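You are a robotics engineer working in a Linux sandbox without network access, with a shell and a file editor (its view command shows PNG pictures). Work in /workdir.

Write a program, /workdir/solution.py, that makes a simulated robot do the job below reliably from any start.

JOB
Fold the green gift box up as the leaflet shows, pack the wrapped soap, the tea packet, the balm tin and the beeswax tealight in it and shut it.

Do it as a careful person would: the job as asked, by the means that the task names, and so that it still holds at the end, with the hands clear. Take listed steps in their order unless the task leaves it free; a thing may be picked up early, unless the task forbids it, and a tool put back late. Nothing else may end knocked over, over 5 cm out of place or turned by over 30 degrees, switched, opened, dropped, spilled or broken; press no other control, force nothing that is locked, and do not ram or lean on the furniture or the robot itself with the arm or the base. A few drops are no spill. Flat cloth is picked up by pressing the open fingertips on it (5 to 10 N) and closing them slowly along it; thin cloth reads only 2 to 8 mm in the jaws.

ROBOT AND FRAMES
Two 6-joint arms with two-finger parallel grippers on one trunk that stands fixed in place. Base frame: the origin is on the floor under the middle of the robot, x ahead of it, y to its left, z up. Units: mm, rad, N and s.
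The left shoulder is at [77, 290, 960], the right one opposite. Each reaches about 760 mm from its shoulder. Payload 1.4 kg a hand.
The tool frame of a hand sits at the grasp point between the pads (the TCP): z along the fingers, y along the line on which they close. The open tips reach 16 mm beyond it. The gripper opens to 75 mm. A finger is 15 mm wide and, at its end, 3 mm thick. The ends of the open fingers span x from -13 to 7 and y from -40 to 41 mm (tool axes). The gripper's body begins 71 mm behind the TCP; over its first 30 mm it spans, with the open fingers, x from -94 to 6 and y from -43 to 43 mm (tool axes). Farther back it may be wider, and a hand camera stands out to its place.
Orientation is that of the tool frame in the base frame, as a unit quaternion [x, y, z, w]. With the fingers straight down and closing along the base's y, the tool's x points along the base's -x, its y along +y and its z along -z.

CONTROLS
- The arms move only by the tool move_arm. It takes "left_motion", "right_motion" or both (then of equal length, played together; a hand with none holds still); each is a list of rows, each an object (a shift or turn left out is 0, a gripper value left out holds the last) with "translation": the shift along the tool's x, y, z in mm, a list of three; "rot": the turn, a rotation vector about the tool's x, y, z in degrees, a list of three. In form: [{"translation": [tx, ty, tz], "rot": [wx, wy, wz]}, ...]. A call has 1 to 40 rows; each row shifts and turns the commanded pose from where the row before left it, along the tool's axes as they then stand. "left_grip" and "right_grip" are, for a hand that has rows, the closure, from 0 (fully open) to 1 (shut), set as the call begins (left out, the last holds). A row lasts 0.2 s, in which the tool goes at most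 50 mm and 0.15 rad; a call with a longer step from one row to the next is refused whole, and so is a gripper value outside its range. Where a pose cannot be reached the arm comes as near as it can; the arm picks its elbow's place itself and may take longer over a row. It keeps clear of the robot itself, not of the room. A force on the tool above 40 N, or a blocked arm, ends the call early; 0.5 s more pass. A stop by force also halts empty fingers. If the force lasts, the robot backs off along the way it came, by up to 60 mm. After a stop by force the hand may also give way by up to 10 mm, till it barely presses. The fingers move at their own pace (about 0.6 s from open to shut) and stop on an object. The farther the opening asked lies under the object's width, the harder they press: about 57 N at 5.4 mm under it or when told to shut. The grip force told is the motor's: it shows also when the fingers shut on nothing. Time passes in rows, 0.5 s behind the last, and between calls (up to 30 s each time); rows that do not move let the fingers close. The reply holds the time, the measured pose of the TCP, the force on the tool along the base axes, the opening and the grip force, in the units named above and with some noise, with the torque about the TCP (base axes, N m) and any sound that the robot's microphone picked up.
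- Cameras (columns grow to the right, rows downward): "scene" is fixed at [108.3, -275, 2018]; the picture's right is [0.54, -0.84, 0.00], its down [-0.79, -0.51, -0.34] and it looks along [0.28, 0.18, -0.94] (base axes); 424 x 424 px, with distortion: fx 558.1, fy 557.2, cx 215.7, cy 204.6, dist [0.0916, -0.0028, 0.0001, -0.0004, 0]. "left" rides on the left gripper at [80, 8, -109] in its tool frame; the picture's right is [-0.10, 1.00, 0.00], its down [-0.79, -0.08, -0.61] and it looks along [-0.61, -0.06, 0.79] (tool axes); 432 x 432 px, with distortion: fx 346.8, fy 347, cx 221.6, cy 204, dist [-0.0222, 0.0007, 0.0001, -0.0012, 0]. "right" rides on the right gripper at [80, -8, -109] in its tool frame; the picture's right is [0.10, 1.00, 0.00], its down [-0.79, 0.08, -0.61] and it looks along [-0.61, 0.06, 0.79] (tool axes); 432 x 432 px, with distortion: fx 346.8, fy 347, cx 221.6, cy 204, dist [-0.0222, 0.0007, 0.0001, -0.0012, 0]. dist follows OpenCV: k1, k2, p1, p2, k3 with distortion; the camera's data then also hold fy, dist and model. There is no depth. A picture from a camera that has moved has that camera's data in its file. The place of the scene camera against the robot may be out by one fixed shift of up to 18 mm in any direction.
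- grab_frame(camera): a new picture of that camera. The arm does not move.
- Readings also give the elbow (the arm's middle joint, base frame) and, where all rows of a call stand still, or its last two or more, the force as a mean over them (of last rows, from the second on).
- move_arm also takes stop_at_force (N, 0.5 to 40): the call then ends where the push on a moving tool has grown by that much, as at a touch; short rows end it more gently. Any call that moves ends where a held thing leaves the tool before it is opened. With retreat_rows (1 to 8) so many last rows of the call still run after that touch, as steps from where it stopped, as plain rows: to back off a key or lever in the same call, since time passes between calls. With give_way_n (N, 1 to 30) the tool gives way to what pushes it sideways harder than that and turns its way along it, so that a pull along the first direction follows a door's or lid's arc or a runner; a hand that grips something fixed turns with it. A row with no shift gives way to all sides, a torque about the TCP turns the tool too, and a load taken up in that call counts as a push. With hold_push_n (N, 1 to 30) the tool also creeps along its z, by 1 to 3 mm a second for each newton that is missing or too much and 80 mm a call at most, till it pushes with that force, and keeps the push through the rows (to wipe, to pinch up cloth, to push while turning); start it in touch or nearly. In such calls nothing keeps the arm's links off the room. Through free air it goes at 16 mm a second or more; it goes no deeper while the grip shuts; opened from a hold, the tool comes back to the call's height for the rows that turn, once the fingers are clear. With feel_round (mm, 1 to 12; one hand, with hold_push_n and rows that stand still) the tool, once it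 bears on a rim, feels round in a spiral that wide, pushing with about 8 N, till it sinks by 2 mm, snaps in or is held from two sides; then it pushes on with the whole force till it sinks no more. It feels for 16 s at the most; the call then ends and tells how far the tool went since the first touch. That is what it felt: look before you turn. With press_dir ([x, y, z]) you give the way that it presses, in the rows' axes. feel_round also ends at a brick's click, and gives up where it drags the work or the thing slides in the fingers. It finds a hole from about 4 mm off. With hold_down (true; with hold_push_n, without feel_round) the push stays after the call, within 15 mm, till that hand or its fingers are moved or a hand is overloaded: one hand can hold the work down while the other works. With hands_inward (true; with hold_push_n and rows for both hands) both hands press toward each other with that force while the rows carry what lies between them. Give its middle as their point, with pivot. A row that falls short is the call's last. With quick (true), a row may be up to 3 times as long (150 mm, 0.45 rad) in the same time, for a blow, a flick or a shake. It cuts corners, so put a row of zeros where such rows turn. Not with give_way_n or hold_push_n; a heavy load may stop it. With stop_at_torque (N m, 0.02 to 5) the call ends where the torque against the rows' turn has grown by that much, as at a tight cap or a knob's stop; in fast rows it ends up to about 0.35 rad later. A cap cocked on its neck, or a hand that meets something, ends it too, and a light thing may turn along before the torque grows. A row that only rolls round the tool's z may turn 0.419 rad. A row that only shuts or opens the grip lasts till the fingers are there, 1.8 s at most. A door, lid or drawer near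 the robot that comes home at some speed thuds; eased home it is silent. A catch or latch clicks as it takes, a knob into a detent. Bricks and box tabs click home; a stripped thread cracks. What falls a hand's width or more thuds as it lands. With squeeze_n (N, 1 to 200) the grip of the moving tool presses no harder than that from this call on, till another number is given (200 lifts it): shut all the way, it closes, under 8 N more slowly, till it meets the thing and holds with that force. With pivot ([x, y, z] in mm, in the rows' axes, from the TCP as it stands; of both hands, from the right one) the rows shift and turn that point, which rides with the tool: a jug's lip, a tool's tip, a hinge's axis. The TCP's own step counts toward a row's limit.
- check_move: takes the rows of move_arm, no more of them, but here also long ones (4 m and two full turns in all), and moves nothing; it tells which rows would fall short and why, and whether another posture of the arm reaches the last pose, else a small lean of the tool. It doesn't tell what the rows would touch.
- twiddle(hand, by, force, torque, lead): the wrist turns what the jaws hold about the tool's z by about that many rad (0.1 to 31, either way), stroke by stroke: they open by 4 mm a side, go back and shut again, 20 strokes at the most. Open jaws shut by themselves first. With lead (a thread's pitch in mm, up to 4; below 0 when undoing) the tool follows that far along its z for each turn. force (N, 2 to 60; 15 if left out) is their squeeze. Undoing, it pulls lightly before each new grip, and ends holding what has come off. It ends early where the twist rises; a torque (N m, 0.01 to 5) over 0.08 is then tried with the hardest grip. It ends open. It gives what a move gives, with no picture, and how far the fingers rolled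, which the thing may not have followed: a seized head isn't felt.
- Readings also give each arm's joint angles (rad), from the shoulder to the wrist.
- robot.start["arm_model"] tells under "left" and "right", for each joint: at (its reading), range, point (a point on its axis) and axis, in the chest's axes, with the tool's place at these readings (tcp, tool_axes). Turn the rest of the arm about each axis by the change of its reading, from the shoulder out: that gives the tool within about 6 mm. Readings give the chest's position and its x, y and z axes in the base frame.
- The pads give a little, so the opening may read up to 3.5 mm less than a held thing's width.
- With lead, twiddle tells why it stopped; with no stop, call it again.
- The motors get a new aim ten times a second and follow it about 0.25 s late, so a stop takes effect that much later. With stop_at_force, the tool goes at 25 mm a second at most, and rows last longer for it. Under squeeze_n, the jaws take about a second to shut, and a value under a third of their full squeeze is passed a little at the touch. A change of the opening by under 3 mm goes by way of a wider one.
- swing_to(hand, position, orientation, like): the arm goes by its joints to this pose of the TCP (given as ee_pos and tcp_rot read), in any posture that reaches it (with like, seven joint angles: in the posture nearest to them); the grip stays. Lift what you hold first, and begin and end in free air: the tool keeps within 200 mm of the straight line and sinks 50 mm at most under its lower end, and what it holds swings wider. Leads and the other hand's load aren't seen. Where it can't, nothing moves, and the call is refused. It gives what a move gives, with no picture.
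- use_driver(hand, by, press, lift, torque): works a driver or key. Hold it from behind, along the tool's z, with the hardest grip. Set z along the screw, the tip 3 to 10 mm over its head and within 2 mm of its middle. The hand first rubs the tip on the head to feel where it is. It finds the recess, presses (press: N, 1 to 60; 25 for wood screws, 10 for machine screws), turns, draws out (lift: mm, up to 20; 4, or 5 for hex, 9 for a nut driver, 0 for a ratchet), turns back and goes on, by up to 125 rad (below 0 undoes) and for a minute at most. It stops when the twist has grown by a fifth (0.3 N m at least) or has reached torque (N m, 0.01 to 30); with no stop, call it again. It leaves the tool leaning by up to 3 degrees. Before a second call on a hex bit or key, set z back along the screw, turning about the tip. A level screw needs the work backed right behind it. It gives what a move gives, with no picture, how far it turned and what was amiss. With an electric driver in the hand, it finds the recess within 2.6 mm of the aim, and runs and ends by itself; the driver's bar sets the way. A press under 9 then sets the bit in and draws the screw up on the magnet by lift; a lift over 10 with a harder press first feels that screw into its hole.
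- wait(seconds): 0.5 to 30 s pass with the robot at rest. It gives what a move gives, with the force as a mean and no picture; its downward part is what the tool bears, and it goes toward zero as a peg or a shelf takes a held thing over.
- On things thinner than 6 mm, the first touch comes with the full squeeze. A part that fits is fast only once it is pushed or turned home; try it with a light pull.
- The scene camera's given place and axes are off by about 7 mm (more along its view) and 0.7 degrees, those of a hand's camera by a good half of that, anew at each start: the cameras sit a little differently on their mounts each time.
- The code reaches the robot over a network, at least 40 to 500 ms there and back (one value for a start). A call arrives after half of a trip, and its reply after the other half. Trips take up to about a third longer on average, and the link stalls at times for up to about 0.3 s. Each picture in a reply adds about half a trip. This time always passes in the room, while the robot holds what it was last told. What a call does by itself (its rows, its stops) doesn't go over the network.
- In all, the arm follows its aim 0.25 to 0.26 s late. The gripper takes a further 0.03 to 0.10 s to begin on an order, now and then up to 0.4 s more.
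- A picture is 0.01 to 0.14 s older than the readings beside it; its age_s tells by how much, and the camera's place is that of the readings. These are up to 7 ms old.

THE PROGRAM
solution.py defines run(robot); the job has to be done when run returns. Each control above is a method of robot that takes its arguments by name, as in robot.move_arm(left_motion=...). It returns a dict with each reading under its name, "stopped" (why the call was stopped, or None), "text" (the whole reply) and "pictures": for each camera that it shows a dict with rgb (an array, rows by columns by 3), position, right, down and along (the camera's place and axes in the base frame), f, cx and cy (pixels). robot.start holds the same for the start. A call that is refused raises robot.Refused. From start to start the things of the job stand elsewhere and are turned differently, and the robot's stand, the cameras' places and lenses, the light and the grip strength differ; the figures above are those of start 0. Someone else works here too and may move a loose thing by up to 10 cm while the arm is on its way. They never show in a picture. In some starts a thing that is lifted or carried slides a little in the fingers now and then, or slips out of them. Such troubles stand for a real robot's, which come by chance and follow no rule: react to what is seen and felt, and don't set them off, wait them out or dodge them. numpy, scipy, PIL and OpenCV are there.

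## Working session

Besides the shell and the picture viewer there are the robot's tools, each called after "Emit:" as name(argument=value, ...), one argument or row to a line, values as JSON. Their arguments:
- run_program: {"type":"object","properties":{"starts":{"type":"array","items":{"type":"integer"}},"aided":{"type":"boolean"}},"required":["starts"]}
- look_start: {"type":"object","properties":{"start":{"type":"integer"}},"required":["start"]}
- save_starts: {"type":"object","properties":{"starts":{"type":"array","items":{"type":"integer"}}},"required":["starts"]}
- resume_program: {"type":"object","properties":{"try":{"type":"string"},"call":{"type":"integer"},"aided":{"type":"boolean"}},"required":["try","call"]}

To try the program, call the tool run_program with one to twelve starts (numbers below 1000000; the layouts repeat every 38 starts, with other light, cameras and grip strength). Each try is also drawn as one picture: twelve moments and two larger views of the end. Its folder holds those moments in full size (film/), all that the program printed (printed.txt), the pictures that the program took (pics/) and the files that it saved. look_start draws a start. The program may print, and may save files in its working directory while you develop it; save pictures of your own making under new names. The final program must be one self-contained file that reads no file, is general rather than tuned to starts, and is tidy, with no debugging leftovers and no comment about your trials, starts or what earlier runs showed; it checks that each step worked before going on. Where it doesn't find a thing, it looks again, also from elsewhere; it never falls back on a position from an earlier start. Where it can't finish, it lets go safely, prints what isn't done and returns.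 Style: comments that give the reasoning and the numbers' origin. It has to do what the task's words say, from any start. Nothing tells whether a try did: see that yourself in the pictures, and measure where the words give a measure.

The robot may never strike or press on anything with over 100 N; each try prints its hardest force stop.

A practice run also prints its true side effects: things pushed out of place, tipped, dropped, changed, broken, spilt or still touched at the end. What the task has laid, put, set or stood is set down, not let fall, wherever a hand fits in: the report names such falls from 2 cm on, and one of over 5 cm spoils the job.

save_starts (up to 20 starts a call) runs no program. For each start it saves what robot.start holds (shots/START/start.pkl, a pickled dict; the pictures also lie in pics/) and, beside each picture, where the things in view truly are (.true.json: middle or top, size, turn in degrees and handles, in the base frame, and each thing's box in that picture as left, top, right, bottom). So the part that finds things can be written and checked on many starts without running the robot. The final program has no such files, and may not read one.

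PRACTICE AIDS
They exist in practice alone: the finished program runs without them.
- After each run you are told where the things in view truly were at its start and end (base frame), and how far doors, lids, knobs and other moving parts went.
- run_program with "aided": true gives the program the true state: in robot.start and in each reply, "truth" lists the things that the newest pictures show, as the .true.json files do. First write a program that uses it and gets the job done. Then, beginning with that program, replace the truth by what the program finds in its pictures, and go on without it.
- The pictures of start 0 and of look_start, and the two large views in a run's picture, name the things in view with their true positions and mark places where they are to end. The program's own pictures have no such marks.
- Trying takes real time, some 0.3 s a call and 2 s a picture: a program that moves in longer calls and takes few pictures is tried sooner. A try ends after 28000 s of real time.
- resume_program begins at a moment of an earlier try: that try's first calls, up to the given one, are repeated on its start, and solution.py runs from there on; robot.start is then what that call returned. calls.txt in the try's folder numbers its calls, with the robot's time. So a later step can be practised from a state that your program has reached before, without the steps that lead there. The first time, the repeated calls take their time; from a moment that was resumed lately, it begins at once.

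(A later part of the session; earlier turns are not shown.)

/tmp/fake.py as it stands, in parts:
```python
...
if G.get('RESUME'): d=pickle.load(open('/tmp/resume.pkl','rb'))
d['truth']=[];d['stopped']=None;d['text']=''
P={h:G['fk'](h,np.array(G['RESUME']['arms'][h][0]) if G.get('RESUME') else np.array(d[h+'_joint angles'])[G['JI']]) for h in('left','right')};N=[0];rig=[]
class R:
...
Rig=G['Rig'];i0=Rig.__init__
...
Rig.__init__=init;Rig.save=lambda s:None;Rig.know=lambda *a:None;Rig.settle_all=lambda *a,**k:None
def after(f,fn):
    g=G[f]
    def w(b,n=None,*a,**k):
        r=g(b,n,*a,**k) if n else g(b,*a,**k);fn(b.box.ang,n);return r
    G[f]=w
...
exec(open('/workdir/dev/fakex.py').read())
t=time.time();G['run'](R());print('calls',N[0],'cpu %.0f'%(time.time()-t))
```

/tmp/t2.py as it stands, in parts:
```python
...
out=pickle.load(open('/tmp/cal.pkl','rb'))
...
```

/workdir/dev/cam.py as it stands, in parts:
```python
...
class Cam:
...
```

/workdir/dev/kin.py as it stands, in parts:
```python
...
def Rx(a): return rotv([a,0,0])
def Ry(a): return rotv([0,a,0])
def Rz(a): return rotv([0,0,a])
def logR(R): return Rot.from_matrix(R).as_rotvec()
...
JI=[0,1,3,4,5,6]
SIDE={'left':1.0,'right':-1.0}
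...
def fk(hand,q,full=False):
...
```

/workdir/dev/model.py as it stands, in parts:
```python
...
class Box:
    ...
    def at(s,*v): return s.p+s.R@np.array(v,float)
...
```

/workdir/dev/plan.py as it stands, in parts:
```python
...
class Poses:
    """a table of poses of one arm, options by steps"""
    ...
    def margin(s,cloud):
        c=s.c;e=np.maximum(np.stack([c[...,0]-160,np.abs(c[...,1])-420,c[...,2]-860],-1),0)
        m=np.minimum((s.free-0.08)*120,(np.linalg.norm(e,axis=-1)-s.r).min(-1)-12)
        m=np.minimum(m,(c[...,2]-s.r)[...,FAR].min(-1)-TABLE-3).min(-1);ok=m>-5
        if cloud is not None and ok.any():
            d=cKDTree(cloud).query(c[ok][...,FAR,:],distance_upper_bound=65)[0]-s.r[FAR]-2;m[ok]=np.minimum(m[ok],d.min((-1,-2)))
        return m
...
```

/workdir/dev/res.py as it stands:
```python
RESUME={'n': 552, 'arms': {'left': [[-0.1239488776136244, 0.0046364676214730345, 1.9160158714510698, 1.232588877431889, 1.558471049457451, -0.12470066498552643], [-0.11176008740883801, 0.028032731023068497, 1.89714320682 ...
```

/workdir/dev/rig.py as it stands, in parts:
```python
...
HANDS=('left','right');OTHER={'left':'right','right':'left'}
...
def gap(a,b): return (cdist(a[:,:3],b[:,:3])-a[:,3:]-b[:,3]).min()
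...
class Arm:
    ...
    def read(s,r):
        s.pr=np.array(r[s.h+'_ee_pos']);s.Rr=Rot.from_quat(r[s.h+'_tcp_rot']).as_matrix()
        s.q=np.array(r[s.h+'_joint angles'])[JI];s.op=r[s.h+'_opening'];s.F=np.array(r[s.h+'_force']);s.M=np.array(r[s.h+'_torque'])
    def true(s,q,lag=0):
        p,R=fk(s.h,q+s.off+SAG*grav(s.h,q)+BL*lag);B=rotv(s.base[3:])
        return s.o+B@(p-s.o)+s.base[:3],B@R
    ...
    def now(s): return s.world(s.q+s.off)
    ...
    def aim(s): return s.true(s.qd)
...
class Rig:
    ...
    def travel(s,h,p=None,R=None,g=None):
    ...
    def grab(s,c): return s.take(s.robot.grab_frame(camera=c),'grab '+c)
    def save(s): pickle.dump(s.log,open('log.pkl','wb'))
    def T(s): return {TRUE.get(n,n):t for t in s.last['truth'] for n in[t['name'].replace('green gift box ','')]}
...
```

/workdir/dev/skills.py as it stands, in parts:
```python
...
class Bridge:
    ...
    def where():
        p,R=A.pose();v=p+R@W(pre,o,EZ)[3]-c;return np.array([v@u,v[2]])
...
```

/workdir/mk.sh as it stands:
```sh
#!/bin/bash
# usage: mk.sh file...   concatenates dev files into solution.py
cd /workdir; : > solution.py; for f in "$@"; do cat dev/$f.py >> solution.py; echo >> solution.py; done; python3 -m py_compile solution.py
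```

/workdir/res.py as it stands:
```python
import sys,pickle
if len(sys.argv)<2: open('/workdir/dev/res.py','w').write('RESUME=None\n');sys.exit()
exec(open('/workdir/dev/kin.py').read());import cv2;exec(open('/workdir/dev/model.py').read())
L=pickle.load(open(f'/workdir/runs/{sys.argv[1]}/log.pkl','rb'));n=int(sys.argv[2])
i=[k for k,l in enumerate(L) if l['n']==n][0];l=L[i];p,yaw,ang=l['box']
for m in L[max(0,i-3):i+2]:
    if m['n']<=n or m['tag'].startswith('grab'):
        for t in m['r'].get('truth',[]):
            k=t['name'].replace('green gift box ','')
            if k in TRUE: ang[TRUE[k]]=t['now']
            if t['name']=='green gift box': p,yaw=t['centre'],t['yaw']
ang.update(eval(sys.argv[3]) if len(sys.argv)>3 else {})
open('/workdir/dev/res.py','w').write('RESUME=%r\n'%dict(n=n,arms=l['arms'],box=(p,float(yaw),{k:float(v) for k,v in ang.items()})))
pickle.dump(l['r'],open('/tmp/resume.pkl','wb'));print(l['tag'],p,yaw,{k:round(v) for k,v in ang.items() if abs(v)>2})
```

```bash
cd /workdir; python3 - <<'E'
import pickle,numpy as np
L=pickle.load(open('/workdir/runs/053_start19/log.pkl','rb'))
i=[k for k,l in enumerate(L) if l['tag']=='grab right'][0]
print({k:v for k,v in L[i-1]['r'].items() if k.startswith('right')});print({k:np.array(v).tolist() for k,v in L[i]['pics']['right'].items() if k!='rgb'})
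exec(open('dev/off.py').read())
for s in (0,1,2,3,4,30):
  d=pickle.load(open(f'shots/{s}/start.pkl','rb'))
  for h in('left','right'):
    c=Cam(d['pictures'][h]);R=Rot.from_quat(d[h+'_tcp_rot']).as_matrix();p=np.array(d[h+'_ee_pos']);p2,R2=fk(h,np.array(d[h+'_joint angles'])[JI])
    print(s,h,R.T@(c.p-p),logR(R.T@c.R)/D,c.f,c.c,c.dist[:2],c.rgb.shape[:2],p2-p,logR(R2.T@R)/D)
E
cat > dev/s1.py <<'E'
def views(b,h,target,dists,tilts,azs):
    A=b.arm[h];mp,mR=b.mount[h];out=[]
    for dist in dists:
      for tilt in tilts:
        for az in (azs if tilt else azs[:1]):
            base=Rz(az*D)@Ry(np.pi-tilt*D)
            for roll in range(0,360,20):
                C=base@Rz(roll*D)@Rx(-9*D);R=C@mR.T;out.append((np.array(target)-base[:,2]*dist-R@mp,R,dist,tilt,az))
    return out
def goto_view(b,h,target,dists,tilts,azs,cost,floor):
    A=b.arm[h];V=views(b,h,target,dists,tilts,azs);T=Poses(A,[[v[:2]] for v in V],75);m=T.margin(None);c=T.c[:,0]
    low=(c[...,2]-T.r-np.where(c[...,0]+T.r>floor,1025,830)).min(-1);o=b.arm[OTHER[h]].now()
    g=np.array([gap(np.c_[x,T.r],o)-50 if ok else 0 for x,ok in zip(c,m>0)])
    v=np.minimum(np.minimum(np.minimum(m,low),g),12)*2-[cost(*x) for x in V];i=v.argmax()
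    if min(m[i],low[i],g[i])<0: print('no view',h,target);return
    b.travel(h,*V[i][:2],g=0);b.grab(h);print(b.n,h,np.array(target),V[i][2:],'%.0f'%v[i])
def run(robot):
    b=Rig(robot);b.mount={}
    try:
        for h in HANDS:
            c=Cam(robot.start['pictures'][h]);A=b.arm[h];b.mount[h]=(A.Rr.T@(c.p-A.pr),A.Rr.T@c.R)
        for h in HANDS: b.travel(h)
        box=None
        for h in HANDS:
            s=SIDE[h]
            for x,y in((560,200),(400,80),(380,360)):
                goto_view(b,h,[x,y*s-20,730],(450,480),(0,10,20,30),range(0,360,45),lambda p,R,d,t,a:t*.5+(d-450)*.05,480)
                box=b.T().get('green gift box',box)
        B=Box(box['centre'],box['yaw']);near=B.p[0]+60
        for h in HANDS[::-1]:
            A=b.arm[h];done=[]
            for k,(y,dist) in enumerate(((60,420),(-40,320),(170,320),(60,330),(0,280),(130,280))):
                def cost(p,R,d,t,a):
                    return (d-dist)*.08+max(0,t-35)*.4-min([np.linalg.norm(logR(R.T@x))/D for x in done]+[50])*.3
                goto_view(b,h,B.at(0,y,0),(dist,dist+70,dist+150,dist+250),(15,30,45,55),range(-120,121,30),cost,near+80);done.append(A.aim()[1])
            b.travel(h)
    except Trouble as e: print('TROUBLE',e)
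    finally: b.log.insert(0,dict(n=0,tag='start',r={k:v for k,v in robot.start.items() if k!='pictures'},pics=robot.start['pictures']));b.save()
E
python3 res.py; ./mk.sh kin cam cal0 res model rig plan s1; cat > /tmp/fk2.py <<'E'
s=open('/tmp/fake.py').read().replace("d['truth']=[]","d['truth']=[t for f in glob.glob(f'/workdir/shots/{st}/pics/*.true.json') for t in json.load(open(f))['things']]")
s=s[:s.index("def after(")]+s[s.index("t=time.time()"):];exec(s)
E
python3 /tmp/fk2.py 24
```

```text
{'right_ee_pos': [337.7, -246.8, 835.8], 'right_tcp_rot': [0.118, 0.945, 0.039, -0.302], 'right_force': [-6.5, -0.1, 1.5], 'right_torque': [-0.05, -0.1, 0.09], 'right_opening': 0.1, 'right_grip_force': 38.0, 'right_joint angles': [0.049, 0.892, 0.0, 1.41, 1.436, 1.396, 0.244], 'right_elbow': [286.3, -291.0, 1127.5]}
{'position': [334.2, -253.8, 971.4], 'right': [0.1693, 0.9837, 0.0595], 'down': [0.9841, -0.172, 0.0438], 'along': [0.0533, 0.0511, -0.9973], 'f': 346.8, 'cx': 221.6, 'cy': 204.0, 'fy': 347.0, 'dist': [-0.0222, 0.0007, 0.0001, -0.0012, 0.0], 'model': 'radial', 'age_s': 0.043}
0 left [  81.37    7.67 -107.75] [-28.54 -31.35  91.93] [346.8 347. ] [221.6 204. ] [-0.02  0.  ] (432, 432) [-0.12 -0.18 -0.  ] [ 0.04  0.03 -0.17]
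0 right [  80.81   -7.54 -109.28] [-30.67 -27.71  81.22] [346.8 347. ] [221.6 204. ] [-0.02  0.  ] (432, 432) [-0.23  0.2   0.17] [0.06 0.05 0.06]
1 left [  78.71    7.59 -108.59] [-28.36 -31.27  91.78] [346.8 347. ] [221.6 204. ] [-0.02  0.  ] (432, 432) [ 0.03 -0.43 -0.01] [ 0.07 -0.04  0.  ]
1 right [  79.57   -8.09 -109.38] [-30.48 -27.71  81.1 ] [346.8 347. ] [221.6 204. ] [-0.02  0.  ] (432, 432) [-0.02  0.11 -0.06] [ 0.03 -0.    0.06]
2 left [  79.16    7.56 -108.39] [-28.49 -31.49  91.77] [346.8 347. ] [221.6 204. ] [-0.02  0.  ] (432, 432) [ 0.15 -0.04 -0.08] [-0.03  0.08  0.  ]
2 right [  79.45   -8.36 -109.48] [-30.63 -27.7   81.09] [346.8 347. ] [221.6 204. ] [-0.02  0.  ] (432, 432) [0.07 0.01 0.11] [ 0.04 -0.04  0.  ]
3 left [  78.51    7.34 -108.3 ] [-28.47 -31.19  91.78] [346.8 347. ] [221.6 204. ] [-0.02  0.  ] (432, 432) [ 0.13 -0.15  0.2 ] [0.01 0.09 0.06]
3 right [  79.47   -8.44 -108.94] [-30.62 -27.59  81.09] [346.8 347. ] [221.6 204. ] [-0.02  0.  ] (432, 432) [ 0.17 -0.25 -0.06] [ 0.02  0.02 -0.  ]
4 left [  81.3     7.19 -108.4 ] [-28.44 -31.47  91.77] [346.8 347. ] [221.6 204. ] [-0.02  0.  ] (432, 432) [0.22 0.41 0.23] [-0.01  0.06  0.17]
4 right [  80.86   -7.76 -109.29] [-30.47 -27.79  81.21] [346.8 347. ] [221.6 204. ] [-0.02  0.  ] (432, 432) [0.14 0.27 0.22] [ 0.03 -0.03 -0.05]
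30 left [  81.12    6.62 -108.65] [-28.28 -31.31  91.86] [346.8 347. ] [221.6 204. ] [-0.02  0.  ] (432, 432) [ 0.06 -0.63  0.32] [-0.04 -0.01 -0.06]
30 right [  80.77   -8.1  -109.25] [-30.43 -27.66  81.14] [346.8 347. ] [221.6 204. ] [-0.02  0.  ] (432, 432) [ 0.27 -0.18 -0.13] [-0.06  0.02  0.06]
4 left [560. 180. 730.] (480, 10, 315) 18
6 left [400.  60. 730.] (450, 10, 0) 19
8 left [380. 340. 730.] (450, 0, 0) 24
10 right [ 560. -220.  730.] (480, 10, 0) 18
12 right [ 400. -100.  730.] (450, 0, 0) 23
14 right [ 380. -380.  730.] (450, 0, 0) 24
16 right [ 496.5 -293.   730. ] (420, 15, -60) 39
18 right [ 532.3 -386.3  730. ] (320, 15, -120) 39
20 right [ 457.1 -190.3  730. ] (320, 30, -30) 39
22 right [ 496.5 -293.   730. ] (330, 30, -30) 39
24 right [ 518. -349.  730.] (280, 30, 60) 38
26 right [ 471.4 -227.6  730. ] (280, 30, 90) 37
29 left [ 496.5 -293.   730. ] (420, 45, -90) 35
31 left [ 532.3 -386.3  730. ] (390, 45, -60) 29
33 left [ 457.1 -190.3  730. ] (320, 30, -60) 37
35 left [ 496.5 -293.   730. ] (400, 45, -30) 26
37 left [ 518. -349.  730.] (350, 45, -90) 20
39 left [ 471.4 -227.6  730. ] (350, 45, -60) 28
calls 22 cpu 21
```

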